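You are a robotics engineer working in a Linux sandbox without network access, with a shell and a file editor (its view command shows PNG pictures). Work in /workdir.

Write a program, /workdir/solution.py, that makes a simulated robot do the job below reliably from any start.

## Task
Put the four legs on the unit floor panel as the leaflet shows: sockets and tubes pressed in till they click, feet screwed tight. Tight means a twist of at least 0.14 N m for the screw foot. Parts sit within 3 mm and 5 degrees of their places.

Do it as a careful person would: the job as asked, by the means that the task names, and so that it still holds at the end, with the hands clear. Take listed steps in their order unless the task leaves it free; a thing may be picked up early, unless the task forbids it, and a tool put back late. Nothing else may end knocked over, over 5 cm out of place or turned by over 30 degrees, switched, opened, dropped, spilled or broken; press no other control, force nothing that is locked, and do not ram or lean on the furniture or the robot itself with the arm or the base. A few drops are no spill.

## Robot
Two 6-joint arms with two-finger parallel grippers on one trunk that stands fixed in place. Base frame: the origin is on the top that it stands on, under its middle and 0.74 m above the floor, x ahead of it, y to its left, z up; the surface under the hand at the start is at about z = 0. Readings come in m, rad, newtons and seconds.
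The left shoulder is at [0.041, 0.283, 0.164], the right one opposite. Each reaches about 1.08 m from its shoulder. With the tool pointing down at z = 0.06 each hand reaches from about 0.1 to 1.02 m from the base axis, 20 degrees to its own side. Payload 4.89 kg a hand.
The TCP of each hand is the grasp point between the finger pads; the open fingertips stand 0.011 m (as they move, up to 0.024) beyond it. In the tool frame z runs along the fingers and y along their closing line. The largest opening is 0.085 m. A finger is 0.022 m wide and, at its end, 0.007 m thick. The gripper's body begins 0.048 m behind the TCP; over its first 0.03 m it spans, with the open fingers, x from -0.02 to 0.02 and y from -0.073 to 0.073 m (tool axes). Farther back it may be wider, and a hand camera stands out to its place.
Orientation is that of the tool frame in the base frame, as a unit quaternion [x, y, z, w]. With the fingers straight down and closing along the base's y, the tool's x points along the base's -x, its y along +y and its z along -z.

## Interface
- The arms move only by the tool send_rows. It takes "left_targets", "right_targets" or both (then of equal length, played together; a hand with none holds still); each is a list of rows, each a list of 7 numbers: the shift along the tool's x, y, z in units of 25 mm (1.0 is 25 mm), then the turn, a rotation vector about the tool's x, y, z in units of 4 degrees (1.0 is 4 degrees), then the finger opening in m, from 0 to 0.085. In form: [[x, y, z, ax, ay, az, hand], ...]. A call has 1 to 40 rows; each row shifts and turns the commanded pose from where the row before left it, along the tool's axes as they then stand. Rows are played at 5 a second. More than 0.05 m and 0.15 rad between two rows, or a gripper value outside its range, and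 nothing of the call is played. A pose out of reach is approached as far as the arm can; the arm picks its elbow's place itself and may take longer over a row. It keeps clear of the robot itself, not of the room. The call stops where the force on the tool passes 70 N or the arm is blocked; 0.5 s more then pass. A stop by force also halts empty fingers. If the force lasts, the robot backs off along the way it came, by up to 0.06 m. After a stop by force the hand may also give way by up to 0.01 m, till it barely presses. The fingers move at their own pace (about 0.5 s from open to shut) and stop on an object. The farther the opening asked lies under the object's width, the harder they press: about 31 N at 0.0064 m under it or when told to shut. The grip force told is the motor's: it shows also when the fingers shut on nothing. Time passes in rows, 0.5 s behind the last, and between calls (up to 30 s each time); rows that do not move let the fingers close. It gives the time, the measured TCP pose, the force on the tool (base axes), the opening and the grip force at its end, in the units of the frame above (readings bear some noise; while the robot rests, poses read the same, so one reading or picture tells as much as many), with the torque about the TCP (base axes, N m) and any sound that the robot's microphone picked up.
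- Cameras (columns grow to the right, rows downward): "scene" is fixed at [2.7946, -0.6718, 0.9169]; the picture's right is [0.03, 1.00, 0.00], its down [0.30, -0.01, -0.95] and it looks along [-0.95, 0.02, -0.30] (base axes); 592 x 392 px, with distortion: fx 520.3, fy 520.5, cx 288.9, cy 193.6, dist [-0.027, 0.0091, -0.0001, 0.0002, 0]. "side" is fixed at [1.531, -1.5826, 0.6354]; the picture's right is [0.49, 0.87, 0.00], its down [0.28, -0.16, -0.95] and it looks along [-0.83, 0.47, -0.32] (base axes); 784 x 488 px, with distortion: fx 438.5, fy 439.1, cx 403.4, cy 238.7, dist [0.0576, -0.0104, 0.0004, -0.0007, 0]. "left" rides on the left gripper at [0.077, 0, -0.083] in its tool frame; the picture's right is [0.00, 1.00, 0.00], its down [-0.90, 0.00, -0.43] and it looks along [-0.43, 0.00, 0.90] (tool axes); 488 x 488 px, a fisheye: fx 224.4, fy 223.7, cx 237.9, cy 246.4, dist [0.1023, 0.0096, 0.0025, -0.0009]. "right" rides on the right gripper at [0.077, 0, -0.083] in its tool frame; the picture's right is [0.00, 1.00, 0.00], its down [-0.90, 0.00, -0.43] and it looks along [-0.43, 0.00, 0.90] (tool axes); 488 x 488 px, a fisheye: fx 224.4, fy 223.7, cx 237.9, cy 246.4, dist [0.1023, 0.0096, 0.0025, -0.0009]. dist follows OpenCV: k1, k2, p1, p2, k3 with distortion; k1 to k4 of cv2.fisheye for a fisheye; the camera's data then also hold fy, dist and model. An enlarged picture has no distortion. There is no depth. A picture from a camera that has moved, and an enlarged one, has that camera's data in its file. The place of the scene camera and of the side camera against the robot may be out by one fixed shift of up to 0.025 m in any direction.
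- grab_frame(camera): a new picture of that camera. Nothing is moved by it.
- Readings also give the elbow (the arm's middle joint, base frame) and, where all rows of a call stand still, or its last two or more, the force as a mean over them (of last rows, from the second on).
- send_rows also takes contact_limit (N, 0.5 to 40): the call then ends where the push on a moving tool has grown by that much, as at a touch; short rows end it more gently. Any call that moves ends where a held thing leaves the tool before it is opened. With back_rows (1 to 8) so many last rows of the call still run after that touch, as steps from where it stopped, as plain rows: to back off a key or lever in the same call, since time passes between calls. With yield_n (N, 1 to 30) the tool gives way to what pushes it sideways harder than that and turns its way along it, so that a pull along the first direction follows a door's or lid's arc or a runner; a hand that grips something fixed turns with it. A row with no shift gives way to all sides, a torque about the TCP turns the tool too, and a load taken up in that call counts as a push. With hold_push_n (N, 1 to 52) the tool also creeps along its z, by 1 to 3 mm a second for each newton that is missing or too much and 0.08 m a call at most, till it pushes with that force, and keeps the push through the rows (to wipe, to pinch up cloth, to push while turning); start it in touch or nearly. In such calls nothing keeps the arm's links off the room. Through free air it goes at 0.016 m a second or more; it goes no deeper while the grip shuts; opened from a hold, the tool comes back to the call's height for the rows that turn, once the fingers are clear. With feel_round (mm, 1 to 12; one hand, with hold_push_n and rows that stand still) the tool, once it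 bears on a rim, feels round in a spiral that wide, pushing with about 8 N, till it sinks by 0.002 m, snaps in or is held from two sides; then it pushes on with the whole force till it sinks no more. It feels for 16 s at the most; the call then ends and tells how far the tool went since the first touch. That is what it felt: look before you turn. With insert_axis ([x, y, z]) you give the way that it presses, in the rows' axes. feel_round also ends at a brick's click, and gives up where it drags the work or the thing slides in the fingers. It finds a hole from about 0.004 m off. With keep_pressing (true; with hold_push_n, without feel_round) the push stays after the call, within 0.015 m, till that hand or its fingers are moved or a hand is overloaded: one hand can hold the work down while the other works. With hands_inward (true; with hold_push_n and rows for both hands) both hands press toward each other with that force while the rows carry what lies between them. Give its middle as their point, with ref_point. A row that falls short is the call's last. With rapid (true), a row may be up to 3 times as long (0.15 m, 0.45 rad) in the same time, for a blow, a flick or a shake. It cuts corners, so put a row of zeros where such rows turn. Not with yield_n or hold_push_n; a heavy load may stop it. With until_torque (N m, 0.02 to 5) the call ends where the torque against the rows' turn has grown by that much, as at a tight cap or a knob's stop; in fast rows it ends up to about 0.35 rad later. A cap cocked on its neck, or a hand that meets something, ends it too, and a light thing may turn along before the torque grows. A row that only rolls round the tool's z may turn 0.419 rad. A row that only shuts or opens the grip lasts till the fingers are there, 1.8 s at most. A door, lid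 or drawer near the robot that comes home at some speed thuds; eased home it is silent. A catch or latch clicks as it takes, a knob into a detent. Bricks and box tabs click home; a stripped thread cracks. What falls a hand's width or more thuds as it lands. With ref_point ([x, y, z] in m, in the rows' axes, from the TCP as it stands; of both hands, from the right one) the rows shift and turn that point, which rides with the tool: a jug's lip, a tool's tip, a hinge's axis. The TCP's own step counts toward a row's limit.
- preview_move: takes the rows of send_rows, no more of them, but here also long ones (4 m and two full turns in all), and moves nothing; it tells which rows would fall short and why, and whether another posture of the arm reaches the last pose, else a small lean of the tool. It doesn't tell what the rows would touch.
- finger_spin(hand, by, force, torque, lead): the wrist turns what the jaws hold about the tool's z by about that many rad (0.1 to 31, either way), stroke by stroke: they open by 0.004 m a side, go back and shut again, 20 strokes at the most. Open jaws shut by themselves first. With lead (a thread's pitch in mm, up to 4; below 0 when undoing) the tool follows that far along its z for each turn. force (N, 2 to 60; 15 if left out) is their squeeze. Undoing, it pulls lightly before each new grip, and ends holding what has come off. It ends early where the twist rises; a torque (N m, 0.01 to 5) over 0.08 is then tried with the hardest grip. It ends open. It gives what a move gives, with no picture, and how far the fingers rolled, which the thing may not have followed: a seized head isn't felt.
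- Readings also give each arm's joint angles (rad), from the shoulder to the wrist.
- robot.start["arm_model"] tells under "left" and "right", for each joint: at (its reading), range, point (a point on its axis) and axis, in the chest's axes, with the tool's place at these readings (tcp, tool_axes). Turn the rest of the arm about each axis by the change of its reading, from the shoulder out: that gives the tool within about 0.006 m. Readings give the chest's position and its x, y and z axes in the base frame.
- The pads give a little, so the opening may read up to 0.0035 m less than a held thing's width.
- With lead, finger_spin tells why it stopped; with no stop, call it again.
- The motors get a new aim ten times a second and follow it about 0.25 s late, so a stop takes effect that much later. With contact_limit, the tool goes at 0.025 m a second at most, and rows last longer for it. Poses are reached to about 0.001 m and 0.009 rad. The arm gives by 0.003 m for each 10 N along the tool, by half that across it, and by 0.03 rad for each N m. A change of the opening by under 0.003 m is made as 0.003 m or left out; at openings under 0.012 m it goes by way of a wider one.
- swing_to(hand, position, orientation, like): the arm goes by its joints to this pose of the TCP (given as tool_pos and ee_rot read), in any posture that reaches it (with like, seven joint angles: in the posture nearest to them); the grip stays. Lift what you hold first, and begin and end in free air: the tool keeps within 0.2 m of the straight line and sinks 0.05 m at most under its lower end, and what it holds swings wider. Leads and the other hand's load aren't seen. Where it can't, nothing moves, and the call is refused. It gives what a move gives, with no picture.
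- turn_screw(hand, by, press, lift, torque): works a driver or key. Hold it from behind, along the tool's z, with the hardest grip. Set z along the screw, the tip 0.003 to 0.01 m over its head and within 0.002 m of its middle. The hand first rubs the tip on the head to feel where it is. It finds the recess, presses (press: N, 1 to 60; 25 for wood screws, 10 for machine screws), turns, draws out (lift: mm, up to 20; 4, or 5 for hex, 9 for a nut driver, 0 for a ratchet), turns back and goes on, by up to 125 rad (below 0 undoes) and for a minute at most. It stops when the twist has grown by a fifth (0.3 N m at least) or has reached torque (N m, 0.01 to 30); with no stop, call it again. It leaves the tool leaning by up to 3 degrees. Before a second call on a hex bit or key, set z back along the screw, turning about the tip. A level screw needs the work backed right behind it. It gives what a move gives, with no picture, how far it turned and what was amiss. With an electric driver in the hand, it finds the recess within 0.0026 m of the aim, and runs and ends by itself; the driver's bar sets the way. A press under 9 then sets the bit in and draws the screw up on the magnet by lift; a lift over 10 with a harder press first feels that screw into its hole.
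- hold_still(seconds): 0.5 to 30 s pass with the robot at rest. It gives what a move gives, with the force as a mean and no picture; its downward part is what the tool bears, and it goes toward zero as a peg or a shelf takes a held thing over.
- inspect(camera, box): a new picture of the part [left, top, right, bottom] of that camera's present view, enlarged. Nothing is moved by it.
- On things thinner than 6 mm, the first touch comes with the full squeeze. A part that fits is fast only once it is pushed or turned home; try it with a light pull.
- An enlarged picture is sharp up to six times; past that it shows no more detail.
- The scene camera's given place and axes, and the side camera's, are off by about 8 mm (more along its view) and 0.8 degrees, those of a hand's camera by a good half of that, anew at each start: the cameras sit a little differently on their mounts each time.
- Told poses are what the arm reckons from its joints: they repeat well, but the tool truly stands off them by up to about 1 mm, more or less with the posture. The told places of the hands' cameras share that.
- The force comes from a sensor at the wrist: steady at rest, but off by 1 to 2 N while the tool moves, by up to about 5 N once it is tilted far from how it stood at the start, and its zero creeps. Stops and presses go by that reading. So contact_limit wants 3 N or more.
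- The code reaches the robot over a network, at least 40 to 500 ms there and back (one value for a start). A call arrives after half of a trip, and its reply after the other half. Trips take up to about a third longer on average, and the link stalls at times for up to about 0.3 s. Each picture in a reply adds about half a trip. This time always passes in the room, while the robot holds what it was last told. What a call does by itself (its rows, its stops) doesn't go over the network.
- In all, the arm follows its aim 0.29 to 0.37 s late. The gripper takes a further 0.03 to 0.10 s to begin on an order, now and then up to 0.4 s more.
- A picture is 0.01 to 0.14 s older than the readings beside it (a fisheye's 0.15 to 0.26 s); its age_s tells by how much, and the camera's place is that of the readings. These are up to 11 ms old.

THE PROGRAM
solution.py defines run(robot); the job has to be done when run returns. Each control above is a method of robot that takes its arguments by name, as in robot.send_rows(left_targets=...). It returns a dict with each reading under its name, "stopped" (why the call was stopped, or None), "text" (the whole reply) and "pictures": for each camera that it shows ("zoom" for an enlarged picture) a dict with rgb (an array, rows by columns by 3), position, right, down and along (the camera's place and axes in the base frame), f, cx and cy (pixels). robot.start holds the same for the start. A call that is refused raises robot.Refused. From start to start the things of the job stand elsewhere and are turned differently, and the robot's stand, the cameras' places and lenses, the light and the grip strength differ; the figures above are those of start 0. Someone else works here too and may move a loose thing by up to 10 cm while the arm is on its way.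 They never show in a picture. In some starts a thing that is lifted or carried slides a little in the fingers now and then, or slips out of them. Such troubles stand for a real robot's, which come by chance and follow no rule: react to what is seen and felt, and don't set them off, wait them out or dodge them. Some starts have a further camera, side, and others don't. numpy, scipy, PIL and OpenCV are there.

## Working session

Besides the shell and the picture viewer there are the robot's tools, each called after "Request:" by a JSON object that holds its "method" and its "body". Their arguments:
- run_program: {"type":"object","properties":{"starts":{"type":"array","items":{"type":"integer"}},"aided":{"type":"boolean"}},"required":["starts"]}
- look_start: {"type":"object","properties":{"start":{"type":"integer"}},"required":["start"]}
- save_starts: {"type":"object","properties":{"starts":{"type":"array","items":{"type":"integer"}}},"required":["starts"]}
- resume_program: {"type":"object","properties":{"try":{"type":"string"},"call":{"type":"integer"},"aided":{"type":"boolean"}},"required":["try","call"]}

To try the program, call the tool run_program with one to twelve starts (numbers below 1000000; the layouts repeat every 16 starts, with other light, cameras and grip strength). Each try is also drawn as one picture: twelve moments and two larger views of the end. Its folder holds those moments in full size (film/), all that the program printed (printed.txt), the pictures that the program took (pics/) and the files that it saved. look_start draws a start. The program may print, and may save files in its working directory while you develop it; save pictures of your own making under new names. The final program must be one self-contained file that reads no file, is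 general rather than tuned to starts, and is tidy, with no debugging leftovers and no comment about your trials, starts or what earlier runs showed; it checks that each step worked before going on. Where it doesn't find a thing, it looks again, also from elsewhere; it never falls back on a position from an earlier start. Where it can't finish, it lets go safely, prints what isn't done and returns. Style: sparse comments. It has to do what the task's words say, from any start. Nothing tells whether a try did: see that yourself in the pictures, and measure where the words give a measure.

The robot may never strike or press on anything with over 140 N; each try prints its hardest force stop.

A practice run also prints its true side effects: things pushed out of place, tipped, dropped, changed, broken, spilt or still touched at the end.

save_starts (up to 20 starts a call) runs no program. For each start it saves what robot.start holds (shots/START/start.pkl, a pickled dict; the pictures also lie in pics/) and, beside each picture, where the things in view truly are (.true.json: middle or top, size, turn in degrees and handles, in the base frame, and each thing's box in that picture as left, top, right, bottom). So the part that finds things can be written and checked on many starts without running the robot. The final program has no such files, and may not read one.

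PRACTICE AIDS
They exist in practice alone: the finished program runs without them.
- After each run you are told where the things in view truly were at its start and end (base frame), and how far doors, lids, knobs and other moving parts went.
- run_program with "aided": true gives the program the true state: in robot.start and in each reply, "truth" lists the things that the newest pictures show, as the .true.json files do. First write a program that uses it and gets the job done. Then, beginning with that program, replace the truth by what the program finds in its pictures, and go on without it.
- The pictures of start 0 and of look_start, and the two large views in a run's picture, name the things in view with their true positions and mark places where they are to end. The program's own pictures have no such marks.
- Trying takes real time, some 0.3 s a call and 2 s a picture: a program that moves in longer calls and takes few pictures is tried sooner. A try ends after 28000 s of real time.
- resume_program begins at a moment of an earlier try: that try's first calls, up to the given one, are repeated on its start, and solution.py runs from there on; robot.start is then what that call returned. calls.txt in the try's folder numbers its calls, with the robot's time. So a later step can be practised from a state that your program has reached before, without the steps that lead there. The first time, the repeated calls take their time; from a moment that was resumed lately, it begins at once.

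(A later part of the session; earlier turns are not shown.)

```bash
cd /workdir; cat src/c_vision.py src/d_arm.py src/e_route.py
```

```text
# ---------------------------------------------------------------- seeing

class View:
    """A picture of a hand's camera; mount is how far that camera sits off its told place, in tool axes."""

    def __init__(self, picture, tool, mount, blockers):
        self.rgb = picture["rgb"].astype(np.float32)
        self.focal = np.array([picture["f"], picture.get("fy", picture["f"])])
        self.centre = np.array([picture["cx"], picture["cy"]])
        self.lens = picture["dist"] if picture.get("model") == "fisheye" else None
        self.told = Frame(np.array(picture["position"]), np.array([picture[k] for k in ("right", "down", "along")]).T)
        self.tool, self.mount = tool, mount
        self.depth = np.full(self.rgb.shape[:2], 9, np.float32)
        if self.lens is not None:
            rows, columns = np.indices(self.depth.shape)
            self.depth[np.hypot(columns - self.centre[0], rows - self.centre[1]) > 1.2 * self.focal[0]] = 0
            self.depth[rows > self.centre[1] + 0.53 * self.focal[1]] = 0
        self.block(blockers)
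        self.light = np.median(self.rgb[self.depth > 1], 0)

    @property
    def camera(self):
        return self.told.nudged(self.tool @ self.mount[:3], self.tool @ self.mount[3:])

    def pixels(self, points):
        x, y, z = np.moveaxis(self.camera.local(points), -1, 0)
        off = np.hypot(x, y) + 1e-9
        angle = np.arctan2(off, z)
        if self.lens is None:
            out = np.tan(np.minimum(angle, 1.5))
        else:
            out = angle * np.polyval([*self.lens[::-1], 1], np.minimum(angle, 1.5) ** 2)
        return np.stack([x, y], -1) * (out / off)[..., None] * self.focal + self.centre

    def block(self, blockers):
        """Notes what the given balls hide; the gripper's hide what is before them, too."""
        eye = self.camera.origin
        away = np.linalg.norm(blockers[:, :3] - eye, axis=1)
        ahead = (away > 1.2 * blockers[:, 3]) & (self.camera.local(blockers[:, :3])[:, 2] > 0)
        for ball, distance in zip(blockers[ahead], away[ahead]):
            rim = ball[:3] + ball[3] * ring(12)[:, :2] @ np.linalg.svd([ball[:3] - eye])[2][1:] / np.sqrt(1 - (ball[3] / distance) ** 2)
            shape = cv2.fillConvexPoly(np.zeros(self.depth.shape, np.uint8), self.pixels(rim).round().astype(np.int32), 1)
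            np.minimum(self.depth, distance * (distance > 0.14), out=self.depth, where=shape > 0)

    def sample(self, image, points):
        """The image's values at rows of points, and which of those are in sight."""
        where = self.pixels(points).astype(np.float32)
        seen = cv2.remap(self.depth, where, None, cv2.INTER_NEAREST) > np.linalg.norm(points - self.camera.origin, axis=-1)
        return cv2.remap(image, where, None, cv2.INTER_LINEAR), seen

    def whiteness(self):
        smooth = cv2.GaussianBlur(self.rgb, (0, 0), 1) + 5
        tint = np.log(smooth[..., BLUE] / smooth[..., RED])
        wood = np.percentile(tint[self.depth > 1], 30)
        return np.clip((tint - wood) / 0.12 - 1, 0, 1) * np.clip(smooth[..., BLUE] / min(self.light[BLUE], 110) / 0.3 - 3, 0, 1)

    def darkness(self):
        return np.clip((0.78 - self.rgb[..., RED] / self.light[RED]) / 0.25, 0, 1)

    def edges(self, thing, reach, others=()):
        """Seeks the thing's outline within reach (pixels) of where it should be.

        Gives the outline's points, the pixels that a metre's shift moves them by, and how far off the
        picture's edge lies there (NaN where there is none).
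        """
        eye = self.camera.origin
        points, tangents, brighter = thing.outline(thing.local(eye))
        points, tangents, brighter = thing.placed(points), tangents @ thing.axes.T, brighter @ thing.axes.T
        across = unit(np.cross(points - eye, tangents))
        across *= np.sign(dot(across, brighter))[:, None]
        pixel = np.linalg.norm(points - eye, axis=1, keepdims=True) / self.focal[0]
        offsets = np.arange(-reach - 2, reach + 2.1, 0.5)
        values, seen = self.sample(self.rgb[..., thing.channel], points[:, None] + offsets[:, None] * (pixel * across)[:, None])
        free = seen[:, np.abs(offsets) < 3].all(1)
        for other in others:
            for side in -3, 3:
                free &= ~other.covers(other.local(eye), other.local(points + side * pixel * across))
        slope = ndimage.gaussian_filter1d(values, 1.2, axis=1, order=1)
        lit = np.maximum(values, 0.38 * self.light[thing.channel])
        contrast = (lit[:, 8:] - lit[:, :-8]) / (lit[:, 8:] + lit[:, :-8])
        before, at, after = slope[:, 3:-5], slope[:, 4:-4], slope[:, 5:-3]
        peak = (at > before) & (at >= after) & (contrast > 0.09) & seen[:, 8:] & seen[:, :-8]
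        best = np.arange(len(points)), np.argmax(peak * contrast * (1 - 0.5 * np.abs(offsets[4:-4]) / reach), 1)
        misses = offsets[4:-4] + 0.25 * (before - after) / np.minimum(before - 2 * at + after, -1e-6)
        return points[free], (across / pixel)[free], np.where(peak, misses, np.nan)[best][free]


def solved(slopes, misses, amounts, scale):
    """A robust least-squares step for amounts that are expected to be about 1 at most."""
    found = ~np.isnan(misses)
    slopes, misses, step = slopes[found], misses[found], np.zeros(len(amounts))
    for _ in range(6):
        weighted = slopes.T / (1 + ((misses - slopes @ step) / scale) ** 2) ** 2
        step = np.linalg.solve(weighted @ slopes + np.eye(len(step)), weighted @ misses - amounts)
    return step


def twists(points, normals, centre):
    return np.c_[normals, np.cross(points - centre, normals)]


def fitted(thing, views, freedom, reaches, others=(), slack=1.0):
    """Moves the thing onto its outline in the views, by the twists that are freedom's columns.

    Gives the thing and the share of its outline that shows within slack pixels (NaN if out of sight).
    """
    amounts = np.zeros(freedom.shape[1])
    for reach in reaches:
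        now = thing.nudged(*np.split(freedom @ amounts, 2))
        points, normals, misses = map(np.concatenate, zip(*(view.edges(now, reach, others) for view in views)))
        slopes = twists(points, normals, now.origin) @ freedom
        step = solved(slopes, misses, amounts, max(slack, reach / 2))
        amounts += step
    share = np.mean(np.abs(misses - slopes @ step) < slack) if len(misses) > 15 else np.nan
    return thing.nudged(*np.split(freedom @ amounts, 2)), share


ON_THE_LEVEL = np.diag([0.02, 0.02, 0, 0, 0, 0.1])[:, [0, 1, 5]]
SIDEWAYS = np.diag([0.01, 0.01, 0, 0, 0, 0])[:, :2]
ANY_WAY = np.diag([0.01, 0.01, 0.01, 0.3, 0.3, 0.3])


def calibrate(views, panel, others):
    """Corrects the mount that the views share, from the panel's outline in them; gives the panel."""
    spread, amounts = np.repeat([0.005, 0.008], 3), np.zeros(9)
    for reach in 14, 10, 6, 4, 3, 2, 2:
        slopes, misses = [], []
        for view in views:
            points, normals, off = view.edges(panel.nudged(*np.split(ON_THE_LEVEL @ amounts[6:], 2)), reach, others)
            by_mount = twists(points, normals, view.camera.origin) @ np.kron(np.eye(2), view.tool) * -spread
            slopes.append(np.c_[by_mount, twists(points, normals, panel.origin) @ ON_THE_LEVEL])
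            misses.append(off)
        amounts += solved(np.vstack(slopes), np.concatenate(misses), amounts, reach / 2)
        views[0].mount[:] = spread * amounts[:6]
    return panel.nudged(*np.split(ON_THE_LEVEL @ amounts[6:], 2))


CELL = np.array([0.005, 0.005, 0.01])
BENCH = np.stack(np.meshgrid(np.arange(-0.4, 1.15, CELL[0]), np.arange(-0.9, 0.9, CELL[1]), [0.0], indexing="ij"), -1)[:, :, 0]


class Hull:
    """How far the views agree that the room over the bench is white, or dark."""

    def __init__(self, views, look, screens=()):
        self.images, self.screens, self.layers = [(view, look(view)) for view in views], screens, {}

    def sample(self, view, image, points):
        values, seen = view.sample(image, points)
        for screen in self.screens:
            seen &= ~screen.covers(screen.local(view.camera.origin), screen.local(points))
        return values, seen

    def shifted(self, i, j, k):
        if k not in self.layers:
            values, seen = map(np.array, zip(*(self.sample(*pair, BENCH + k * CELL[2] * UP) for pair in self.images)))
            agreed = ((values * seen).sum(0) + 0.25) / (seen.sum(0) + 0.5)
            self.layers[k] = np.pad(agreed.astype(np.float32) ** 2, 60, constant_values=0.25)
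        return self.layers[k][60 + i:i - 60, 60 + j:j - 60]

    def search(self, shapes, apart, count):
        """Moves the best of the shapes, which stand at the origin, to each of the likeliest places."""
        best, which = np.full(BENCH.shape[:2], -1.0), np.zeros(BENCH.shape[:2], int)
        for n, shape in enumerate(shapes):
            inside, outside = ((shape.placed(points) / CELL).round().astype(int) for points in shape.samples())
            inside, outside = (sum(self.shifted(*cell) for cell in cells) / len(cells) for cells in (inside, outside))
            which[inside - outside > best] = n
            best = np.maximum(best, inside - outside)
        for _ in range(count):
            cell = np.unravel_index(best.argmax(), best.shape)
            yield shapes[which[cell]].nudged(BENCH[cell])
            best[np.linalg.norm(BENCH - BENCH[cell], axis=-1) < apart] = -1


# ---------------------------------------------------------------- moving an arm

class Trouble(Exception):
    """A step didn't go as planned."""


def steps(tcp, axes):
    """Shifts and turns from each pose to the next, in the tool's axes."""
    shift = np.einsum("nji,nj->ni", axes[:-1], np.diff(tcp, axis=0))
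    return shift, Rotation.from_matrix(axes[:-1].transpose(0, 2, 1) @ axes[1:]).as_rotvec()


def sampled(hand, curve, stride):
    """Joint angles along curve(t), t from 0 to 1, one for each row of a call."""
    rough = curve(np.linspace(0, 1, 13)[:, None])
    if np.isnan(rough).any():
        return rough
    shift, turn = steps(*skeleton(hand, rough)[1:])
    rows = 12 * max(np.linalg.norm(shift, axis=1).max() / stride, np.linalg.norm(turn, axis=1).max() / 0.12)
    return curve(np.linspace(0, 1, int(rows) + 2)[:, None])


def arc(hand, start, goal, stride=0.035):
    return sampled(hand, lambda t: start + t * (goal - start), stride)


def line(hand, start, goal, stride=0.025):
    change = goal - start
    pan, *_, spin = np.nan_to_num(np.diff(joint_angles(hand, [start, goal]), axis=0)[0])
    yaw = (pan - spin) * MIRROR[hand][1]
    change[3] = yaw + wrapped(change[3] - yaw)
    return sampled(hand, lambda t: joint_angles(hand, start + t * change), stride)


class Arm:
    def __init__(self, robot, hand):
        self.robot, self.hand = robot, hand
        self.opening = WIDE_OPEN
        self.held = None
        self.mount = np.zeros(6)
        self.clicks = 0
        self.read(robot.start)
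        self.parked = self.balls()

    def read(self, reply):
        hand = self.hand
        self.tool = Frame(np.array(reply[hand + "_tool_pos"]), Rotation.from_quat(reply[hand + "_ee_rot"]).as_matrix())
        self.joints = np.delete(reply[hand + "_joint angles"], 2)
        self.width = reply[hand + "_gripper_width"]
        self.pull = -reply[hand + "_force"][2]
        self.twist = reply[hand + "_ft_torque"][2]
        self.text, self.stopped = reply["text"], reply["stopped"]
        self.clicks += "snap" in self.text

    def carried(self):
        if self.held is None:
            return gripper_balls(self.opening)
        return np.vstack([gripper_balls(self.width), self.held.balls()])

    def balls(self):
        return arm_balls(self.hand, self.joints, gripper_balls(self.width))[0]

    def call(self, control, **arguments):
        try:
            self.read(control(**arguments))
        except self.robot.Refused as reason:
            raise Trouble(f"the {self.hand} arm refuses: {reason}") from None

    def send(self, rows, **options):
        rows = [[*map(float, row), self.opening] for row in rows]
        self.call(self.robot.send_rows, **{self.hand + "_targets": rows}, **options)
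        if self.held and self.width < self.held.kind.width - 0.008:
            name, self.held = self.held.kind.name, None
            raise Trouble(f"the {name} has left the {self.hand} hand")
        amiss = [line for line in self.text.splitlines() if "out of reach" in line or "leant on" in line]
        if amiss or (self.stopped and not options):
            raise Trouble(f"the {self.hand} arm didn't get there: {self.stopped or amiss[0]}")

    def follow(self, path, **options):
        if np.isnan(path).any():
            raise Trouble(f"out of the {self.hand} arm's reach")
        for first in range(1, len(path), 40):
            _, tcp, axes = skeleton(self.hand, path[first:first + 40])
            shift, turn = steps(np.vstack([self.tool.origin, tcp]), np.concatenate([[self.tool.axes], axes]))
            self.send(np.c_[shift / 0.025, np.degrees(turn) / 4], **options)
            if self.stopped:
                break

    def move(self, goal, stride=0.025, **options):
        self.follow(line(self.hand, self.tool.pose, goal.pose, stride), **options)

    def wait(self, rows=1, **options):
        self.send(np.zeros((rows, 6)), **options)

    def fingers(self, opening):
        self.opening = opening
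        self.wait(2)

    def steady_twist(self):
        readings = []
        for _ in range(2):
            self.wait()
            readings.append(self.twist)
        return np.mean(readings)

    def roll(self, angle, step, **options):
        rows = int(np.ceil(abs(angle) / step))
        self.send([[0, 0, 0, 0, 0, np.degrees(angle / rows) / 4]] * rows, **options)

    def stand_up(self):
        """Lifts the hand and draws the upper arm back, elbow up, without turning the shoulder."""
        pan, lift, elbow, _, _, spin = self.joints
        if np.abs(joint_angles(self.hand, self.tool.pose) - self.joints).max() < 0.1:
            lift = min(lift, -0.2)
            self.move(self.tool.nudged(max(0.4 - self.tool.origin[2], 0) * UP))
            self.follow(arc(self.hand, self.joints, np.array([pan, lift, 1.2 - lift, 1.2, np.pi / 2, spin])))
            return
        for lift, elbow in (-0.7, 0.9), (-0.7, 1.6):
            goal = np.array([pan, lift, elbow, lift + elbow, np.pi / 2, spin])
            for q in np.linspace(self.joints, goal, 4)[1:]:
                tool = tool_at(self.hand, q)
                self.call(self.robot.swing_to, hand=self.hand, like=np.insert(q, 2, 0).tolist(),
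                          position=tool.origin.tolist(), orientation=Rotation.from_matrix(tool.axes).as_quat().tolist())


def aimed(hand, wrist, target):
    """Joint angles that keep the wrist where it is and point the fingers at the target."""
    way = unit(target - wrist)
    yaw, pitch = np.arctan2(way[1], way[0]), np.arccos(-way[2])
    tcp = wrist + HAND * way
    q = joint_angles(hand, [[*tcp, yaw, pitch, 0], [*tcp, yaw + np.pi, -pitch, 0]])
    return q[np.argmin(np.nan_to_num(np.abs(q[:, 5]), nan=9))]


# ---------------------------------------------------------------- finding a free way

DICE = np.random.default_rng(0)


def clearance(hand, q, carried, obstacles):
    """The narrowest gap to the obstacles, the bench and the arm itself at each q; -1 where out of reach."""
    q = np.atleast_2d(q)
    out = np.full(len(q), -1.0)
    reached = ~np.isnan(q[:, 0])
    if reached.any():
        bodies = arm_balls(hand, q[reached], carried)
        floor = np.where(bodies[..., 3] > 0.015, 0.02, -0.01)   # only fingers and parts go down among the boards
        itself = [gaps([body[-len(carried):]], np.vstack([body[:ROOT_BALLS], PEDESTAL[hand]]))[0] - 0.017 for body in bodies]
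        out[reached] = np.min([gaps(bodies, obstacles), (bodies[..., 2] - bodies[..., 3] - floor).min(1), itself], 0)
    return out


def raised(hand, pose, height):
    """The pose lifted to a height, and drawn in as far as the reach asks."""
    inward = unit((SHOULDER * MIRROR[hand] - pose[:3]) * FLAT)
    poses = np.array([shifted(pose, max(height - pose[2], 0) * UP + by * inward) for by in np.arange(0, 0.3, 0.02)])
    return poses[np.argmax(~np.isnan(joint_angles(hand, poses)[:, 0]))]


def route(hand, start, goal, carried, obstacles, loaded=False):
    """The lowest free way between two poses, as a list of joint paths, or None."""
    stride = 0.02 if loaded else 0.035
    ends = clearance(hand, joint_angles(hand, [start, goal]), carried, obstacles)
    margin = min(0.02, ends.min() - 0.003)

    def ways():
        yield [line(hand, start, goal, stride)]
        for height in max(start[2], goal[2]) + np.array([0, 0.02, 0.04, 0.07, 0.11, 0.16, 0.22, 0.3]):
            a, b = raised(hand, start, height), raised(hand, goal, height)
            qa, qb = joint_angles(hand, [a, b])
            up, down = line(hand, start, a, stride), line(hand, b, goal, stride)
            yield [up, line(hand, a, b, stride), down]
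            yield [up, arc(hand, qa, qb, stride), down]
        folded = [np.array([q[0], -0.6, 1.8, 1.2, np.pi / 2, q[5]]) for q in (qa, qb)]
        yield [up] + [arc(hand, p, q, stride) for p, q in itertools.pairwise([qa, *folded, qb])] + [down]
        for n in range(300):
            a, b = (raised(hand, pose, pose[2] + by) for pose, by in zip((start, goal), DICE.choice([0, 0.05, 0.12], 2)))
            qa, qb = joint_angles(hand, [a, b])
            via = qa + DICE.random() * (qb - qa) + DICE.normal(size=6) * (0.15 + n / 800)
            if np.abs(joint_angles(hand, tool_at(hand, via).pose) - via).max() < 0.01:
                yield [line(hand, start, a, stride), arc(hand, qa, via, stride), arc(hand, via, qb, stride), line(hand, b, goal, stride)]

    if ends.min() < -0.5:
        return None
    for legs in ways():
        path = np.vstack(legs)
        smooth = np.abs(np.diff(path, axis=0)).max() < 0.6
        high = skeleton(hand, path)[1][:, 2].min() > min(start[2], goal[2], 0.2) - 0.01
        if smooth and high and clearance(hand, path, carried, obstacles).min() > margin:
            return [leg for leg in legs if np.ptp(leg, axis=0).max() > 1e-4]
    return None
```

```bash
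cd /workdir; cat src/f_bench.py src/g_plan.py
```

```text
# ---------------------------------------------------------------- knowing where things are

PARKS = np.array([[0.33, -0.68, 0.45], [0.04, -0.23, 0.63]])
FIRST_SIGHTS = np.array([[0.15, -0.3, 0], [0.15, 0.15, 0], [0.6, 0.15, 0], [0.65, -0.35, 0]])
ALL_ROUND = (-2.4, -0.8, 0.8, 2.4)
SEEN = 0.62   # so much of a thing's outline has to show


class Bench:
    """The arms, and what their cameras have shown."""

    def __init__(self, robot):
        self.robot = robot
        self.arms = [Arm(robot, hand) for hand in ("left", "right")]
        self.panel, self.stands, self.loose = None, [], []
        self.legs = [[], [], [], []]

    def other(self, arm):
        return self.arms[arm is self.arms[0]]

    def hole(self, index):
        return self.panel.placed(Panel.holes[index])

    def open_holes(self, kind):
        return [n for n, leg in enumerate(self.legs) if kind not in leg]

    def fitted_parts(self, panel):
        return [upright(kind, panel.placed(hole), kind.home) for hole, leg in zip(Panel.holes, self.legs) for kind in leg]

    def parts(self):
        return self.loose + (self.fitted_parts(self.panel) if self.panel else [])

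    def in_hand(self):
        return [arm.tool.carrying(arm.held) for arm in self.arms if arm.held]

    def missing(self, kind):
        return 4 - sum(part.kind is kind for part in self.parts() + self.in_hand())

    def obstacles(self, arm, but=()):
        things = [thing.balls() for thing in self.stands + self.parts() if thing not in but]
        return np.vstack([MAST, PEDESTAL[self.other(arm).hand], *things])

    def travel(self, arm, goal):
        """Takes a free way to the goal; tells whether there is one."""
        obstacles = np.vstack([self.obstacles(arm), self.other(arm).balls()])
        if clearance(arm.hand, joint_angles(arm.hand, goal.pose), arm.carried(), obstacles)[0] < 0.004:
            return False
        legs = route(arm.hand, arm.tool.pose, goal.pose, arm.carried(), obstacles, loaded=bool(arm.held))
        for leg in legs or []:
            arm.follow(leg)
        return legs is not None

    def park(self, arm):
        for place in PARKS * MIRROR[arm.hand]:
            if np.linalg.norm(arm.tool.origin - place) < 0.01 or self.travel(arm, Frame(place, tool_axes(np.zeros(6)))):
                arm.parked = arm.balls()
                return

    def look(self, arm):
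        arm.wait()
        picture = self.robot.grab_frame(camera=arm.hand)["pictures"][arm.hand]
        blockers = [MAST, *PEDESTAL.values(), swollen(arm.balls(), 0.002), self.other(arm).balls()]
        return View(picture, arm.tool.axes, arm.mount, np.vstack(blockers))

    def look_round(self, arm, point, height, spins=ALL_ROUND):
        """Views from above the point, or as near as the arm gets, with the wrist at each of the spins."""
        self.park(self.other(arm))
        inward = unit((SHOULDER * MIRROR[arm.hand] - point) * FLAT)
        obstacles = np.vstack([self.obstacles(arm), self.other(arm).balls()])
        for back, up in sorted(grid([0, 0.05, 0.1, 0.2], [0, 0.05, 0.11, 0.17, 0.23]), key=sum):
            q = joint_angles(arm.hand, np.r_[point * FLAT + back * inward + (height + up) * UP, 0, 0, 0])
            stops = [np.r_[q[0, :5], spin] for spin in spins]
            if clearance(arm.hand, np.linspace(stops[0], stops[-1], 12), arm.carried(), obstacles).min() < 0.012:
                continue
            if self.travel(arm, tool_at(arm.hand, stops[0])):
                views = [self.look(arm)]
                for stop in stops[1:]:
                    arm.follow(arc(arm.hand, arm.joints, stop))
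                    views.append(self.look(arm))
                return views
        return []

    def first_look(self, arm):
        """Views all over the bench, by the wrist alone, since nothing is known yet to steer round."""
        home, wrist, views = arm.joints, arm.tool.placed(-HAND * UP), []
        for target in FIRST_SIGHTS * MIRROR[arm.hand]:
            q = aimed(arm.hand, wrist, target)
            if not np.isnan(q).any():
                arm.follow(arc(arm.hand, arm.joints, q))
                views.append(self.look(arm))
        arm.follow(arc(arm.hand, arm.joints, home))
        return views

    def find_stands(self, views):
        self.stands = []
        shapes = [level(Stand, yaw) for yaw in np.radians(np.arange(0, 360, 3))]
        for guess in Hull(views, View.whiteness).search(shapes, 0.1, 14):
            stand, share = fitted(guess, views, ON_THE_LEVEL, (10, 6, 4), slack=3)
            if share > SEEN and all(np.linalg.norm(stand.origin - known.origin) > 0.15 for known in self.stands):
                self.stands.append(stand)

    def follow_stands(self, views):
        """Corrects the places of the stands that show, and looks near by for one that has been moved."""
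        for n, stand in enumerate(self.stands):
            seen, share = fitted(stand, views, ON_THE_LEVEL / 3, (6, 4, 3), slack=2)
            if share < 0.45:
                shapes = [level(Stand, stand.yaw + turn) for turn in np.radians(np.arange(-30, 31, 3))]
                for guess in Hull(views, View.whiteness).search(shapes, 0.05, 14):
                    if np.linalg.norm(guess.origin - stand.origin) < 0.25 and not share > SEEN:
                        seen, share = fitted(guess, views, ON_THE_LEVEL, (10, 6, 4, 3), slack=2)
            if share > SEEN:
                self.stands[n] = seen

    def find_panel(self, views, slack=1.5):
        """Looks for the panel where it was, then everywhere; tells whether it has been seen."""
        def guesses():
            if self.panel:
                yield self.panel
            yaw = self.panel.yaw if self.panel else 0
            shapes = [level(Panel, yaw + turn) for turn in np.radians(np.arange(-90, 90, 3))]
            yield from Hull(views, View.whiteness, self.stands).search(shapes, 0.03, 3)

        for guess in guesses():
            others = self.fitted_parts(guess) + self.loose + self.in_hand() + self.stands
            panel, share = fitted(guess, views, ON_THE_LEVEL, (10, 6, 4, 3, 2), others, slack)
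            if share > SEEN:
                self.panel = panel
                return True
        return False

    def refit(self, part, views, reaches=(6, 4, 3, 2), freedom=None):
        near = [other for other in self.parts() if other is not part and np.linalg.norm(other.middle - part.middle) < 0.3]
        if freedom is None:
            freedom = ANY_WAY if part.fallen else SIDEWAYS
        return fitted(part, views, freedom, reaches, near + self.stands)

    def find_parts(self, views, fallen):
        """Forgets the loose parts that are seen to be gone, and looks for all that are missing."""
        self.loose = [part for part in self.loose if not self.refit(part, views, (3, 2))[1] < 0.5]
        hull = Hull(views, View.darkness, self.stands)
        for anyhow in (False, True)[:1 + fallen]:
            finds = []
            for kind in filter(self.missing, KINDS):
                guesses = hull.search([upright(kind, np.zeros(3), kind.stored)], 0.025, 24)
                if anyhow:
                    guesses = [*hull.search(resting(kind, [0, 28, 62, 90, 106, 180], [0, 0.018, 0.04]), 0.025, 24),
                               *(replace(upright(kind, self.hole(n), kind.home + 0.008), fallen=True) for n in self.open_holes(kind))]
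                finds += [self.refit(guess, views) for guess in guesses if self.is_free(guess)]
            for part, _ in sorted((find for find in finds if find[1] > 0.66), key=lambda find: -find[1]):
                if self.missing(part.kind) and self.is_free(part):
                    self.loose.append(part)

    def is_free(self, part):
        """Whether a part could be there: before the robot, and not inside something else."""
        bulk = np.vstack([MAST, *PEDESTAL.values(), *(stand.balls() for stand in self.stands)])
        apart = all(np.linalg.norm(part.middle - other.middle) > 0.03 for other in self.parts())
        return part.middle[0] > 0.1 and apart and gaps([balls(part.middle, 0.01)], bulk)[0] > 0

    def survey(self, places):
        """Looks round the places in turn, till the panel and every part are accounted for."""
        views, seen = [], False
        along, across = self.panel.axes.T[:2]
        around = [self.panel.origin + step for step in (0 * along, 0.35 * along, -0.35 * along, 0.25 * across, -0.25 * across)]
        for place in [*places, *around]:
            for arm in sorted(self.arms, key=lambda arm: np.linalg.norm(arm.tool.origin - place) - bool(arm.held)):
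                fresh = self.look_round(arm, place, 0.24)
                if fresh:
                    views += fresh
                    self.follow_stands(fresh)
                    seen = self.find_panel(views) or seen
                    self.find_parts(views, fallen=True)
                    break
            if seen and not any(map(self.missing, KINDS)):
                return

    def calibrate(self, arm, far_views):
        """Learns how the arm's camera sits, from views round the panel, and gives those."""
        views = self.look_round(arm, self.panel.origin, 0.19)
        views += self.look_round(arm, self.panel.origin, 0.32, (1.6, 0, -1.6))
        arm.mount[:] = 0
        if views and self.find_panel(views[-3:], slack=6):
            self.panel = calibrate(views + far_views, self.panel, self.stands)
            if min(fitted(self.panel, [view], ON_THE_LEVEL / 50, [3], self.stands, slack=2)[1] for view in views) > 0.75:
                return views
        raise Trouble(f"the {arm.hand} camera gets no good view of the panel")

    def explore(self):
        for arm in self.arms:
            arm.stand_up()
        left, right = map(self.first_look, self.arms)
        self.find_stands(left + right)
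        if not self.find_panel(left + right, slack=4):
            raise Trouble("the panel is nowhere to be seen")
        views = left + right + self.calibrate(self.arms[1], right) + self.calibrate(self.arms[0], left)
        self.follow_stands(views)
        self.find_parts(views, fallen=False)
        for arm in self.arms:
            self.park(arm)


# ---------------------------------------------------------------- choosing hand and grip

SPINS = np.radians(np.arange(0, 360, 15))
LEANS = np.radians([0, 15, 25, 35, 45, 60])
TURNING_LEANS = np.radians([70, -70, 90, -90, 135, -135])
ROOM = 0.022        # the fingers open so much wider than a part
STAND_OFF = 0.07    # a part is aimed from so far above its hole
LOOK_FROM = 0.1     # and looked at from so far before it is taken
CARRY = 0.07        # the height of its lowest point on the way
TCP = Frame(np.zeros(3), np.eye(3))


def grip(kind, lean):
    """The tool in a part's frame."""
    axes = tool_axes([0, 0, 0, 0, lean, 0])
    corner = 0.008 * abs(np.cos(lean)) + 0.011 * abs(np.sin(lean))
    pad = kind.held_from + corner if abs(lean) < 2 else kind.profile[-1][2] - corner - 0.003
    return Frame(pad * UP - (fingertip(kind.width) - 0.008) * axes[:, 2], axes)


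def stand_grips():
    """The tool in a stand's frame, pinching the sheet at an upper corner."""
    along, up = unit(Stand.sides)
    for corner, slant, flip in itertools.product(Stand.corners[2:], np.radians([20, 30, 40, 50, 65]), (1, -1)):
        outward = np.sign(corner[0]) * along
        y, z = flip * Stand.normal, -np.cos(slant) * up - np.sin(slant) * outward
        yield Frame(corner - 0.02 * (up + outward) - 0.012 * z, np.stack([np.cross(y, z), y, z], 1))


def spun(part, angle):
    return part.nudged(0, angle * part.axes[:, 2])


def backed(tool, by):
    return tool.nudged(-by * tool.axes[:, 2])


def lift(part):
    return max(CARRY - part.bottom, 0.035) * UP


def effort(arm, choices, width, obstacles):
    """For each choice (a list of tool frames) a cost for how tight and tilted it is, and the wrist's spin."""
    q = joint_angles(arm.hand, [tool.pose for choice in choices for tool in choice])
    tilt = np.arccos(np.clip([-choice[0].axes[2, 2] for choice in choices], -1, 1))
    q[np.repeat(tilt > 1.25, len(choices[0]))] = np.nan
    room = clearance(arm.hand, q, gripper_balls(width + ROOM), obstacles).reshape(len(choices), -1).min(1)
    spin = np.nan_to_num(q[::len(choices[0]), 5])
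    return np.where(room > 0.008, 30 * np.maximum(0.025 - room, 0) + 0.05 * spin**2 + 2 * tilt**2, np.inf), spin


@dataclass
class Plan:
    part: Part
    cost: float = np.inf
    arm: Arm = None
    spin: float = 0.0
    lean: float = 0.0
    hole: int = 0

    @property
    def tool(self):
        return spun(self.part, self.spin).carrying(grip(self.part.kind, self.lean))


class Planner(Bench):
    def __init__(self, robot):
        super().__init__(robot)
        self.working = self.arms[0]
        self.failed_grips = []

    def surroundings(self, arm, but=()):
        return np.vstack([self.obstacles(arm, but), self.other(arm).parked])

    def ground(self, part):
        """What a part lies on, set a little low, since the fingertips may come close to it."""
        span = np.arange(-0.06, 0.061, 0.01)
        points = part.middle * FLAT + grid(span, span, [0])
        on_panel = np.all(np.abs(self.panel.local(points)) <= Panel.half + UP, 1)
        return balls(points + (np.maximum(part.bottom, Panel.top[2] * on_panel)[:, None] - 0.018) * UP, 0.01)

    def taking(self, arm, part, lean, instead_of=None):
        tools = [spun(part, spin).carrying(grip(part.kind, lean)) for spin in SPINS]
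        choices = [[tool, backed(tool, 0.04), backed(tool, LOOK_FROM), tool.nudged(lift(part))] for tool in tools]
        obstacles = np.vstack([self.surroundings(arm, but=[part, instead_of])] + [self.ground(part)] * part.fallen)
        costs, spins = effort(arm, choices, part.kind.width, obstacles)
        for failed in self.failed_grips:
            if np.linalg.norm(failed.origin - part.middle) < 0.07:
                costs += [np.exp(-10 * (3 - np.abs(np.diag(failed.axes.T @ tool.axes)).sum())) for tool in tools]
        return costs, spins

    def putting(self, arm, kind, hole, held_by, but=()):
        tools = [spun(upright(kind, self.hole(hole), kind.home), spin).carrying(held_by) for spin in SPINS]
        choices = [[tool, backed(tool, STAND_OFF), tool.nudged((kind.mouth - kind.home + STAND_OFF) * UP)] for tool in tools]
        return effort(arm, choices, kind.width, self.surroundings(arm, but))

    def plans(self, kind):
        """One plan for each loose part of a kind, each to a hole of its own, with as little lean as will do."""
        parts, holes = [part for part in self.loose if part.kind is kind], self.open_holes(kind)
        fallen = [part for part in parts if part.fallen]
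        best = {(part, hole): Plan(part) for part in parts for hole in holes}
        for size in LEANS:
            for arm, lean in itertools.product(self.arms, {-size, size}):
                puts = {hole: self.putting(arm, kind, hole, grip(kind, lean), but=fallen) for hole in holes}
                extra = 0.3 * (lean > 0) + 0.3 * (arm is not self.working)
                for part in parts:
                    take, take_spin = self.taking(arm, part, lean)
                    for hole, (put, put_spin) in puts.items():
                        costs = take + (put + 0.05 * np.abs(take_spin[:, None] - put_spin)).min(1) + extra
                        costs += 2 * np.sum((part.middle - self.hole(hole))[:2] ** 2)
                        if costs.min() < best[part, hole].cost:
                            best[part, hole] = Plan(part, costs.min(), arm, SPINS[costs.argmin()], lean, hole)
            matches = ([best[pair] for pair in zip(parts, order)] for order in itertools.permutations(holes, len(parts)))
            plans = min(matches, key=lambda plans: sum(min(plan.cost, 100) for plan in plans))
            if all(plan.arm for plan in plans) and not fallen:
                break
        return plans

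    def turning(self, part):
        """How to take a part that lies badly, and how to lay it down so that it can be fitted from there."""
        def cheapest(arm, place, lean):
            costs = self.taking(arm, place, lean, instead_of=part)[0]
            return Plan(place, costs.min(), arm, SPINS[costs.argmin()], lean)

        spots = part.middle * FLAT + part.bottom * UP, self.panel.placed(Panel.top)
        others = np.vstack([MAST, *(thing.balls() for thing in self.stands + self.parts() if thing is not part)])
        takes = [cheapest(arm, part, lean) for arm in self.arms for lean in TURNING_LEANS]
        options = [(np.inf, None, None)]
        for laid in (way.nudged(spot) for spot in spots for way in resting(part.kind, [90], [0])):
            if gaps([laid.balls()], others)[0] > 0.01:
                later = min(cheapest(arm, laid, lean).cost for arm in self.arms for lean in np.radians([45, -45]))
                lays = [(take, cheapest(take.arm, laid, take.lean)) for take in takes if take.cost + later < np.inf]
                options += [(take.cost + lay.cost + later, take, lay) for take, lay in lays]
        return min(options, key=lambda option: option[0])[1:]

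    def sliding(self, stand, goal):
        """The arm and the grip with most room to slide a stand to the goal, or None."""
        def room(arm, held_by):
            rooms = []
            for share in np.linspace(0, 1, 5):
                now = stand.nudged(share * (goal.origin - stand.origin), share * wrapped(goal.yaw - stand.yaw) * UP)
                tool, sheet = now.carrying(held_by), now.balls()
                obstacles = [self.surroundings(arm, but=[stand]), sheet[np.linalg.norm(sheet[:, :3] - tool.origin, axis=1) > 0.07]]
                q = joint_angles(arm.hand, [tool.pose, backed(tool, STAND_OFF).pose])
                rooms.append(clearance(arm.hand, q, gripper_balls(2 * ROOM), np.vstack(obstacles)).min())
            return min(rooms)

        best = max(itertools.product(self.arms, stand_grips()), key=lambda choice: room(*choice))
        return best if room(*best) > 0.008 else None

    def making_room(self):
        """Which stand to slide where, along its sheet, so that every part is within reach; or None."""
        footprints = [balls(part.middle * FLAT, 0.06) for part in self.loose] + [balls(self.panel.placed(Panel.edge), 0)]
        for by, (n, stand) in itertools.product([0.09, -0.09, 0.18, -0.18, 0.24, -0.24], enumerate(self.stands[:])):
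            goal = stand.nudged(stand.axes @ [by, 0.1 * abs(by), 0])
            fixed = np.vstack([MAST, *PEDESTAL.values(), *footprints, *(other.balls() for other in self.stands if other is not stand)])
            if gaps([goal.balls()], fixed)[0] > 0.005 and self.sliding(stand, goal):
                self.stands[n] = goal
                enough = all(plan.arm for kind in KINDS for plan in self.plans(kind))
                self.stands[n] = stand
                if enough:
                    return n, goal
        return None
```

```bash
cd /workdir; cat src/h_job.py; cat dbg.py ser.py h1.py rp.py
```

```text
# ---------------------------------------------------------------- the job

TIGHT = 0.2      # N m; the task asks for 0.14
PATIENCE = 6     # setbacks in a row


class Job(Planner):
    def __init__(self, robot):
        super().__init__(robot)
        self.explored = False
        self.doubts = []      # places to look at before going on
        self.focus = None     # where the work in hand is
        self.plan = None      # how the part in hand was taken
        self.tight = set()
        self.displaced = {}   # where the stands belong that have been slid aside

    def use(self, arm, focus):
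        self.park(self.other(arm))
        self.working, self.focus = arm, focus

    def go(self, arm, goal):
        if not self.travel(arm, goal):
            raise Trouble(f"no free way for the {arm.hand} arm")

    def reach(self, arm, goal, what):
        arm.move(goal, stride=0.005, contact_limit=6)
        if arm.stopped:
            raise Trouble(f"the fingers met something on their way to the {what}")

    def let_go(self, arm):
        arm.held = None
        arm.fingers(min(arm.width + ROOM, WIDE_OPEN))
        arm.move(backed(arm.tool, STAND_OFF))

    def pick(self, plan):
        arm, part, kind = plan.arm, plan.part, plan.part.kind
        self.use(arm, part.middle)
        arm.opening = kind.width + ROOM
        for _ in range(3):
            self.go(arm, backed(plan.tool, LOOK_FROM))
            seen, share = self.refit(part, [self.look(arm)], (10, 7, 5, 3, 2), SIDEWAYS)
            if not share > 0.55:
                self.loose.remove(part)
                raise Trouble(f"the {kind.name} isn't where it was")
            moved, part.origin = np.linalg.norm(seen.origin - part.origin), seen.origin
            if moved < 0.005:
                break
        self.failed_grips.append(plan.tool)
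        arm.move(backed(plan.tool, LOOK_FROM - 0.02))
        self.reach(arm, plan.tool, kind.name)
        arm.fingers(0)
        self.loose.remove(part)
        if arm.width < kind.width - 0.005 or (arm.width > kind.width + 0.005 and plan.lean not in TURNING_LEANS):
            raise Trouble(f"the fingers didn't close on the {kind.name}")
        self.failed_grips.pop()
        self.plan, arm.held = plan, arm.tool.seeing(replace(part, sunk=0))
        arm.held.origin[1] = 0
        arm.move(arm.tool.nudged(lift(part)), stride=0.012)

    def lay(self, plan):
        """Sets the part in hand down where the plan would take it from."""
        self.focus = plan.part.middle
        self.go(plan.arm, plan.tool.nudged(lift(plan.part)))
        plan.arm.move(plan.tool.nudged(-0.008 * UP), stride=0.003, contact_limit=4)
        self.let_go(plan.arm)
        self.doubts = [self.focus]

    def hover(self, arm, place):
        """Goes to place(), which rides with the panel, and looks whether the panel is still there."""
        for _ in range(3):
            goal = place()
            self.go(arm, goal)
            view = self.look(arm)
            if not self.find_panel([view]):
                break
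            if np.linalg.norm(place().origin - goal.origin) < 0.008:
                return view
        raise Trouble("the panel isn't where it was")

    def check_hold(self, arm, view, thoroughly):
        """Corrects how the part sits in the fingers, where it has slid."""
        part, (x, y, z) = arm.tool.carrying(arm.held), arm.tool.axes.T
        freedom = [np.r_[0.01 * part.axes[:, 2], 0, 0, 0]]
        if thoroughly:
            freedom = [np.r_[0.01 * x, 0, 0, 0], np.r_[0.01 * z, 0, 0, 0], np.r_[0, 0, 0, 0.1 * y]]
        seen, share = fitted(part, [view], np.transpose(freedom), (14, 10, 6, 4, 3), self.parts(), slack=2)
        if share > SEEN and np.linalg.norm(seen.origin - part.origin) > 0.004 * (not thoroughly):
            arm.held = arm.tool.seeing(seen)

    def insert(self, arm):
        kind = arm.held.kind
        for hole in sorted(self.open_holes(kind), key=lambda n: n != self.plan.hole):
            costs, spins = self.putting(arm, kind, hole, arm.held.seeing(TCP))
            if costs.min() < np.inf:
                break
        else:
            self.lay(self.plan)
            raise Trouble(f"no hole is within reach of the {arm.hand} hand")
        spin = SPINS[np.argmin(costs + 0.05 * np.abs(spins - arm.joints[5]))]
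        self.focus = self.hole(hole)

        def at(height):
            return spun(upright(kind, self.hole(hole), height), spin).carrying(arm.held.seeing(TCP))

        def entered():
            return arm.tool.placed(arm.held.origin)[2] < kind.mouth - (0.012 if kind is FOOT else 0.005)

        for attempt in range(3):
            self.check_hold(arm, self.hover(arm, lambda: at(kind.mouth + STAND_OFF)), thoroughly=attempt > 0)
            clicks, weight, down = arm.clicks, arm.pull, (-UP @ arm.tool.axes).tolist()
            arm.move(at(kind.mouth + 0.03))
            arm.move(at(kind.mouth + 0.012), stride=0.01)
            arm.move(at(kind.home - 0.003), stride=0.002, contact_limit=5)
            for search in {}, {"feel_round": 4}:
                if not entered():
                    arm.wait(6, hold_push_n=8, insert_axis=down, **search)
            for push in (24, 32) * (kind is not FOOT):
                if entered() and arm.clicks == clicks:
                    arm.wait(8, hold_push_n=push, insert_axis=down)
            if entered() and (kind is FOOT or arm.clicks > clicks or self.resists_a_pull(arm, weight)):
                self.legs[hole].append(kind)
                return self.let_go(arm)
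            arm.move(at(kind.mouth + 0.03), stride=0.01)
        self.lay(self.plan)
        raise Trouble(f"the {kind.name} doesn't go in")

    def resists_a_pull(self, arm, weight):
        for _ in range(12):
            arm.move(arm.tool.nudged(0.002 * UP))
            if arm.pull - weight > 5:
                return True
        return False

    def screw(self, hole):
        """Turns a foot down stroke by stroke, till its twist says that it is tight."""
        choices = [(arm, *self.putting(arm, FOOT, hole, grip(FOOT, 0))) for arm in self.arms]
        arm, costs, spins = max(choices, key=lambda c: np.isfinite(c[1]).mean() + 0.01 * (c[0] is self.working))
        if np.isfinite(costs).mean() < 0.7:
            raise Trouble("no hand can turn the foot")
        self.use(arm, self.hole(hole))
        sense = MIRROR[arm.hand][1]
        spin = SPINS[np.argmin(np.where(np.isfinite(costs), spins * sense, 9))]

        def at(height):
            return spun(upright(FOOT, self.hole(hole), height), spin).carrying(grip(FOOT, 0))

        arm.opening = FOOT.width + ROOM
        self.hover(arm, lambda: at(FOOT.home + STAND_OFF))
        arm.move(at(FOOT.home + 0.04))
        self.reach(arm, at(FOOT.home + 0.004), "foot")
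        for _ in range(8):
            if self.stroke(arm, sense):
                break
            arm.fingers(FOOT.width + 0.012)
            arm.roll(-2.8 - arm.joints[5] * sense, 0.35)
        else:
            raise Trouble("the foot doesn't come tight")
        self.let_go(arm)
        if abs(self.feel_height(arm) - upright(FOOT, UP, FOOT.home).length - FOOT.home) > 0.004:
            raise Trouble("the foot is stiff, but not down")
        self.tight.add(hole)

    def stroke(self, arm, sense):
        """Grips the foot and turns it as far as the wrist goes; tells whether it has come tight."""
        zero = arm.steady_twist()
        arm.fingers(0)
        if abs(arm.width - FOOT.width) > 0.005:
            raise Trouble("the fingers didn't close on the foot")
        arm.roll(min(2.2 - arm.joints[5] * sense, 5.2), 0.135, hold_push_n=4, until_torque=0.08)
        stiff = bool(arm.stopped)
        for step in range(24):
            twist = arm.steady_twist() - zero
            if twist > TIGHT:
                return True
            if (twist < 0.05 and not (stiff and step < 8)) or arm.joints[5] * sense > 2.88:
                break
            arm.roll(0.04, 0.04)
        return False

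    def feel_height(self, arm):
        """Touches what is under the hand with the shut fingertips, and gives its height."""
        above = arm.tool
        arm.fingers(0.02)
        arm.move(above.nudged(-STAND_OFF * UP), stride=0.003, contact_limit=4)
        height = arm.tool.origin[2] - fingertip(arm.width)
        arm.move(above)
        return height

    def slide(self, n, goal):
        """Slides a stand to the goal by a corner of its sheet."""
        choice = self.sliding(self.stands[n], goal)
        if not choice:
            raise Trouble("no hand can slide the leaflet")
        arm, held_by = choice
        self.use(arm, self.stands[n].origin)
        arm.opening = 2 * ROOM
        self.go(arm, backed(self.stands[n].carrying(held_by), STAND_OFF))
        self.follow_stands([self.look(arm)])
        self.go(arm, backed(self.stands[n].carrying(held_by), STAND_OFF))
        self.reach(arm, self.stands[n].carrying(held_by), "leaflet")
        arm.fingers(0)
        arm.move(goal.carrying(held_by), stride=0.005, contact_limit=15)
        moved = arm.tool.carrying(held_by.seeing(TCP))
        self.stands[n] = level(Stand, moved.yaw).nudged(moved.origin * FLAT)
        arm.fingers(2 * ROOM)
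        arm.move(backed(arm.tool, STAND_OFF))
        self.follow_stands(self.look_round(arm, self.panel.origin, 0.32))
        if np.linalg.norm(self.stands[n].origin - goal.origin) > 0.025:
            raise Trouble("the leaflet didn't slide to its place")

    def fit(self, kind):
        """Fits one more part, or does what that needs first."""
        if self.working.held:
            return self.insert(self.working)
        plans = self.plans(kind)
        blocked = [plan.part for plan in plans if not plan.arm]
        for part in blocked:
            take, lay = self.turning(part) if part.fallen else (None, None)
            if take:
                self.pick(take)
                return self.lay(lay)
        room = blocked and self.making_room()
        if room:
            self.displaced.setdefault(room[0], self.stands[room[0]])
            return self.slide(*room)
        if len(blocked) == len(plans):
            raise Trouble(f"no {kind.name} is within reach")
        self.pick(min((plan for plan in plans if plan.arm), key=lambda plan: (not plan.part.fallen, plan.cost)))
        self.insert(self.working)

    def put_stands_back(self):
        for n, home in list(self.displaced.items()):
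            if np.linalg.norm(self.stands[n].origin - home.origin) > 0.02:
                self.slide(n, home)
            del self.displaced[n]

    def back_off(self, arm):
        if not arm.held:
            arm.fingers(min(arm.width + ROOM, WIDE_OPEN))
        if arm.tool.origin[2] < 0.22:
            pose = raised(arm.hand, arm.tool.pose, arm.tool.origin[2] + 0.05)
            arm.follow(line(arm.hand, arm.tool.pose, pose, 0.005), contact_limit=10)

    def step(self):
        slack = [n for n, leg in enumerate(self.legs) if FOOT in leg and n not in self.tight]
        if not self.explored:
            self.explore()
            self.explored = True
        elif self.doubts:
            self.back_off(self.working)
            self.survey(self.doubts)
            self.doubts = []
        elif slack:
            self.screw(slack[0])
        elif len(self.tight) < 4:
            self.fit(KINDS[min(map(len, self.legs))])
        else:
            self.put_stands_back()

    def progress(self):
        return sum(map(len, self.legs)) + len(self.tight)

    def undone(self):
        counts = [(f"legs without their {kind.name}", len(self.open_holes(kind))) for kind in KINDS]
        counts += [("feet not tight", 4 - len(self.tight)), ("leaflets not put back", len(self.displaced))]
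        return [f"{what}: {count}" for what, count in counts if count]

    def work(self):
        setbacks = 0
        for _ in range(150):
            before = self.progress()
            try:
                self.step()
            except Trouble as trouble:
                print(trouble)
                setbacks += 1
                if self.explored:
                    self.doubts = [self.working.tool.origin if self.focus is None else self.focus]
            if self.progress() > before:
                setbacks = 0
            if setbacks > PATIENCE or not self.undone():
                return

    def leave(self):
        """Lets go of everything and takes the hands out of the way."""
        chores = [lambda: self.back_off(self.working), self.put_stands_back, *(partial(self.park, arm) for arm in self.arms)]
        if self.working.held:
            chores.insert(0, partial(self.lay, self.plan))
        for chore in chores:
            try:
                chore()
            except Trouble as trouble:
                print(trouble)


def run(robot):
    job = Job(robot)
    job.work()
    job.leave()
    print("not done: " + "; ".join(job.undone()) if job.undone() else "done")


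# ======== development wrapper (not part of the final program)
import time,traceback,builtins,base64
np.set_printoptions(suppress=True,precision=4,linewidth=200)
class _R:
    _is_robot=1
    def __init__(s,r): s.r=r;s.start=r.start;s.Refused=r.Refused;s.n=0;s.t=0;s.truth=None;s.last=r.start;s.pics=0
    def __getattr__(s,name):
        def call(**k):
            o=getattr(s.r,name)(**k);s.n+=1;s.t=o.get('time_s',s.t)
            if name in('grab_frame','inspect'): s.truth=o.get('truth');s.pics+=1
            if 'left_tool_pos' in o: s.last=o
            opts={a:b for a,b in k.items() if 'targets' not in a and a!='insert_axis'}
            if name=='send_rows' and ((opts and opts!={'contact_limit':6}) or o['stopped'] or 'heard' in o['text']):
                h='left' if 'left_targets' in k else 'right'
                hd=[l.replace('tool went since the first touch','')[4:] if 'since' in l else l for l in o['text'].splitlines() if 'heard' in l or 'since the first' in l]
                st=(o['stopped'] or '');st=st[st.find(':')+2:][:36] if st else ''
                _log(f"   {h[0]} {' '.join(f'{a[:4]}={b}' for a,b in opts.items())} p={np.array(o[h+'_tool_pos'])} F={np.round(o[h+'_force'],1)} Tz={o[h+'_ft_torque'][2]} w={o[h+'_gripper_width']} {st} {hd or ''}")
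            return o
        return call
_rob=None;_job=None
def _log(*a): builtins.print(f'[{_rob.n} {_rob.t:.0f}s]',*a)
def print(*a): _log('>>',*a)
def _wrap(cls,name,fmt):
    f=getattr(cls,name)
    def g(self,*a,**k):
        r=f(self,*a,**k)
        try: m=fmt(self,r,*a,**k)
        except Exception as e: m='fmt '+repr(e)
        if m: _log(name,m)
        return r
    setattr(cls,name,g)
def _pre(cls,name,fmt):
    f=getattr(cls,name)
    def g(self,*a,**k):
        m=fmt(self,*a,**k)
        if m: _log(name,m)
        return f(self,*a,**k)
    setattr(cls,name,g)
def _saved(job,r,arm):
    names=[f.name for f in traceback.extract_stack() if f.name not in('g','_saved')]
    open(f'look_{_rob.n:04d}.pkl','wb').write(_dumps(dict(job=job,hand=arm.hand,caller=names[-1],stack=names,truth=_rob.truth,n=_rob.n,pic=_rob.pics)))
def _step(job):
    open(f'step_{_rob.n:04d}.pkl','wb').write(_dumps(dict(job=job,n=_rob.n)))
def _yaw(t): return round(float(np.degrees(t.yaw)),1)
def _true(part):
    c=[t for t in _rob.truth or [] if part.kind.name in t['name']]
    if not c: return ''
    t=min(c,key=lambda t:np.linalg.norm(np.array(t['centre'])-part.middle))
    return f"err {np.round((part.middle-t['centre'])*1000,1)}"
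_wrap(Bench,'look',_saved)
_pre(Job,'step',_step)
_wrap(Bench,'calibrate',lambda s,r,arm,v:f'{arm.hand} {np.round(arm.mount*1000,1)} views {len(r)}')
_wrap(Bench,'find_stands',lambda s,r,*a,**k:[(x.origin[:2],_yaw(x)) for x in s.stands])
_wrap(Bench,'follow_stands',lambda s,r,*a,**k:[(x.origin[:2],_yaw(x)) for x in s.stands])
_wrap(Bench,'find_parts',lambda s,r,*a,**k:f'missing {[s.missing(k) for k in KINDS]} '+str([(p.kind.name,p.middle,np.round(p.axes[:,2],2),_true(p)) for p in s.loose if p.fallen]))
_pre(Job,'pick',lambda s,p:f'{p.part.kind.name} {p.part.middle} {p.arm.hand} spin {np.degrees(p.spin):.0f} lean {np.degrees(p.lean):.0f} hole {p.hole} cost {p.cost:.2f}')
_pre(Job,'lay',lambda s,p:f'{p.part.middle} {np.round(p.part.axes[:,2],2)}')
_pre(Job,'slide',lambda s,n,g:f'{n} {g.origin}')
_pre(Job,'screw',lambda s,h:f'hole {h}')
_wrap(Job,'feel_height',lambda s,r,a:f'{r:.4f}')
_wrap(Job,'stroke',lambda s,r,a,se:r and f'tight Tz={a.twist}')
_pre(Bench,'survey',lambda s,p,**k:f'{p}')
_ch=Job.check_hold
def _check(s,arm,view,thoroughly):
    h=arm.held;_ch(s,arm,view,thoroughly)
    _log('hold',_true(arm.tool.carrying(arm.held)),'' if h is arm.held else f'corrected by {np.round((arm.held.origin-h.origin)*1000,1)} {np.round(arm.held.axes[:,2]-h.axes[:,2],3)}')
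Job.check_hold=_check
_STATE=None
def _hook(job): pass
def run(robot):
    global _rob
    _rob=_R(robot)
    try:
        if _STATE:
            s=_loads(base64.b64decode(_STATE),_rob);job=s['job'];_rob.n=s['n']
            for a in job.arms: a.wait()
        else: job=Job(_rob)
        _hook(job)
        job.work();job.leave();print(job.undone() or 'done')
    except Exception: builtins.print(traceback.format_exc())
    _log('end')


import pickle,io
class _P(pickle.Pickler):
    def persistent_id(s,o):
        if isinstance(o,Kind): return ('kind',o.name)
        if isinstance(o,type) and globals().get(o.__name__) is o and o.__module__==Frame.__module__: return ('class',o.__name__)
        if getattr(type(o),'_is_robot',0): return ('robot',)
def _dumps(o):
    f=io.BytesIO();_P(f).dump(o);return f.getvalue()
def _loads(b,robot):
    class U(pickle.Unpickler):
        def persistent_load(s,p): return {k.name:k for k in KINDS}[p[1]] if p[0]=='kind' else globals()[p[1]] if p[0]=='class' else robot
    return U(io.BytesIO(b)).load()
def _work(job):
    try: job.step()
    except Trouble as t: print(t, _rob.last['text'])
Job.work=_work;Job.leave=lambda s:None
# replay saved looks offline
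import pickle,glob,re,os,numpy as np,builtins
from lib import *
from lib import _loads
np.set_printoptions(suppress=True,precision=3,linewidth=200)
from tl import load
from ds import draw,save
class R:
    pic=None
    def grab_frame(self,camera): return {'pictures':{camera:self.pic}}
def states(run): return sorted(glob.glob(f'/workdir/runs/{run}/look_*.pkl'))
def state(f): return _loads(open(f,'rb').read(),R())
def restore(f,s=None):
    s=s or state(f);J=s['job'];arm=J.arms[s['hand']=='right'];d=os.path.dirname(f)
    pf=sorted([p for p in glob.glob(d+'/pics/*.png') if '/000_' not in p],key=lambda p:int(os.path.basename(p).split('_')[0]))
    s['file']=pf[s['pic']-1];J.robot.pic=load(s['file'])
    w=Arm.wait;Arm.wait=lambda *a,**k:None
    v=J.look(arm);Arm.wait=w
    return J,arm,v,s
def each(run,caller,lo=0,hi=9999):
    for f in states(run):
        if lo<=int(f[-8:-4])<=hi:
            s=state(f)
            if s['caller'] in caller: yield restore(f,s)
def true(s,name,near):
    c=[t for t in s['truth'] or [] if name in t['name']]
    return min(c,key=lambda t:np.linalg.norm(np.array(t['centre'])-near)) if c else None
```

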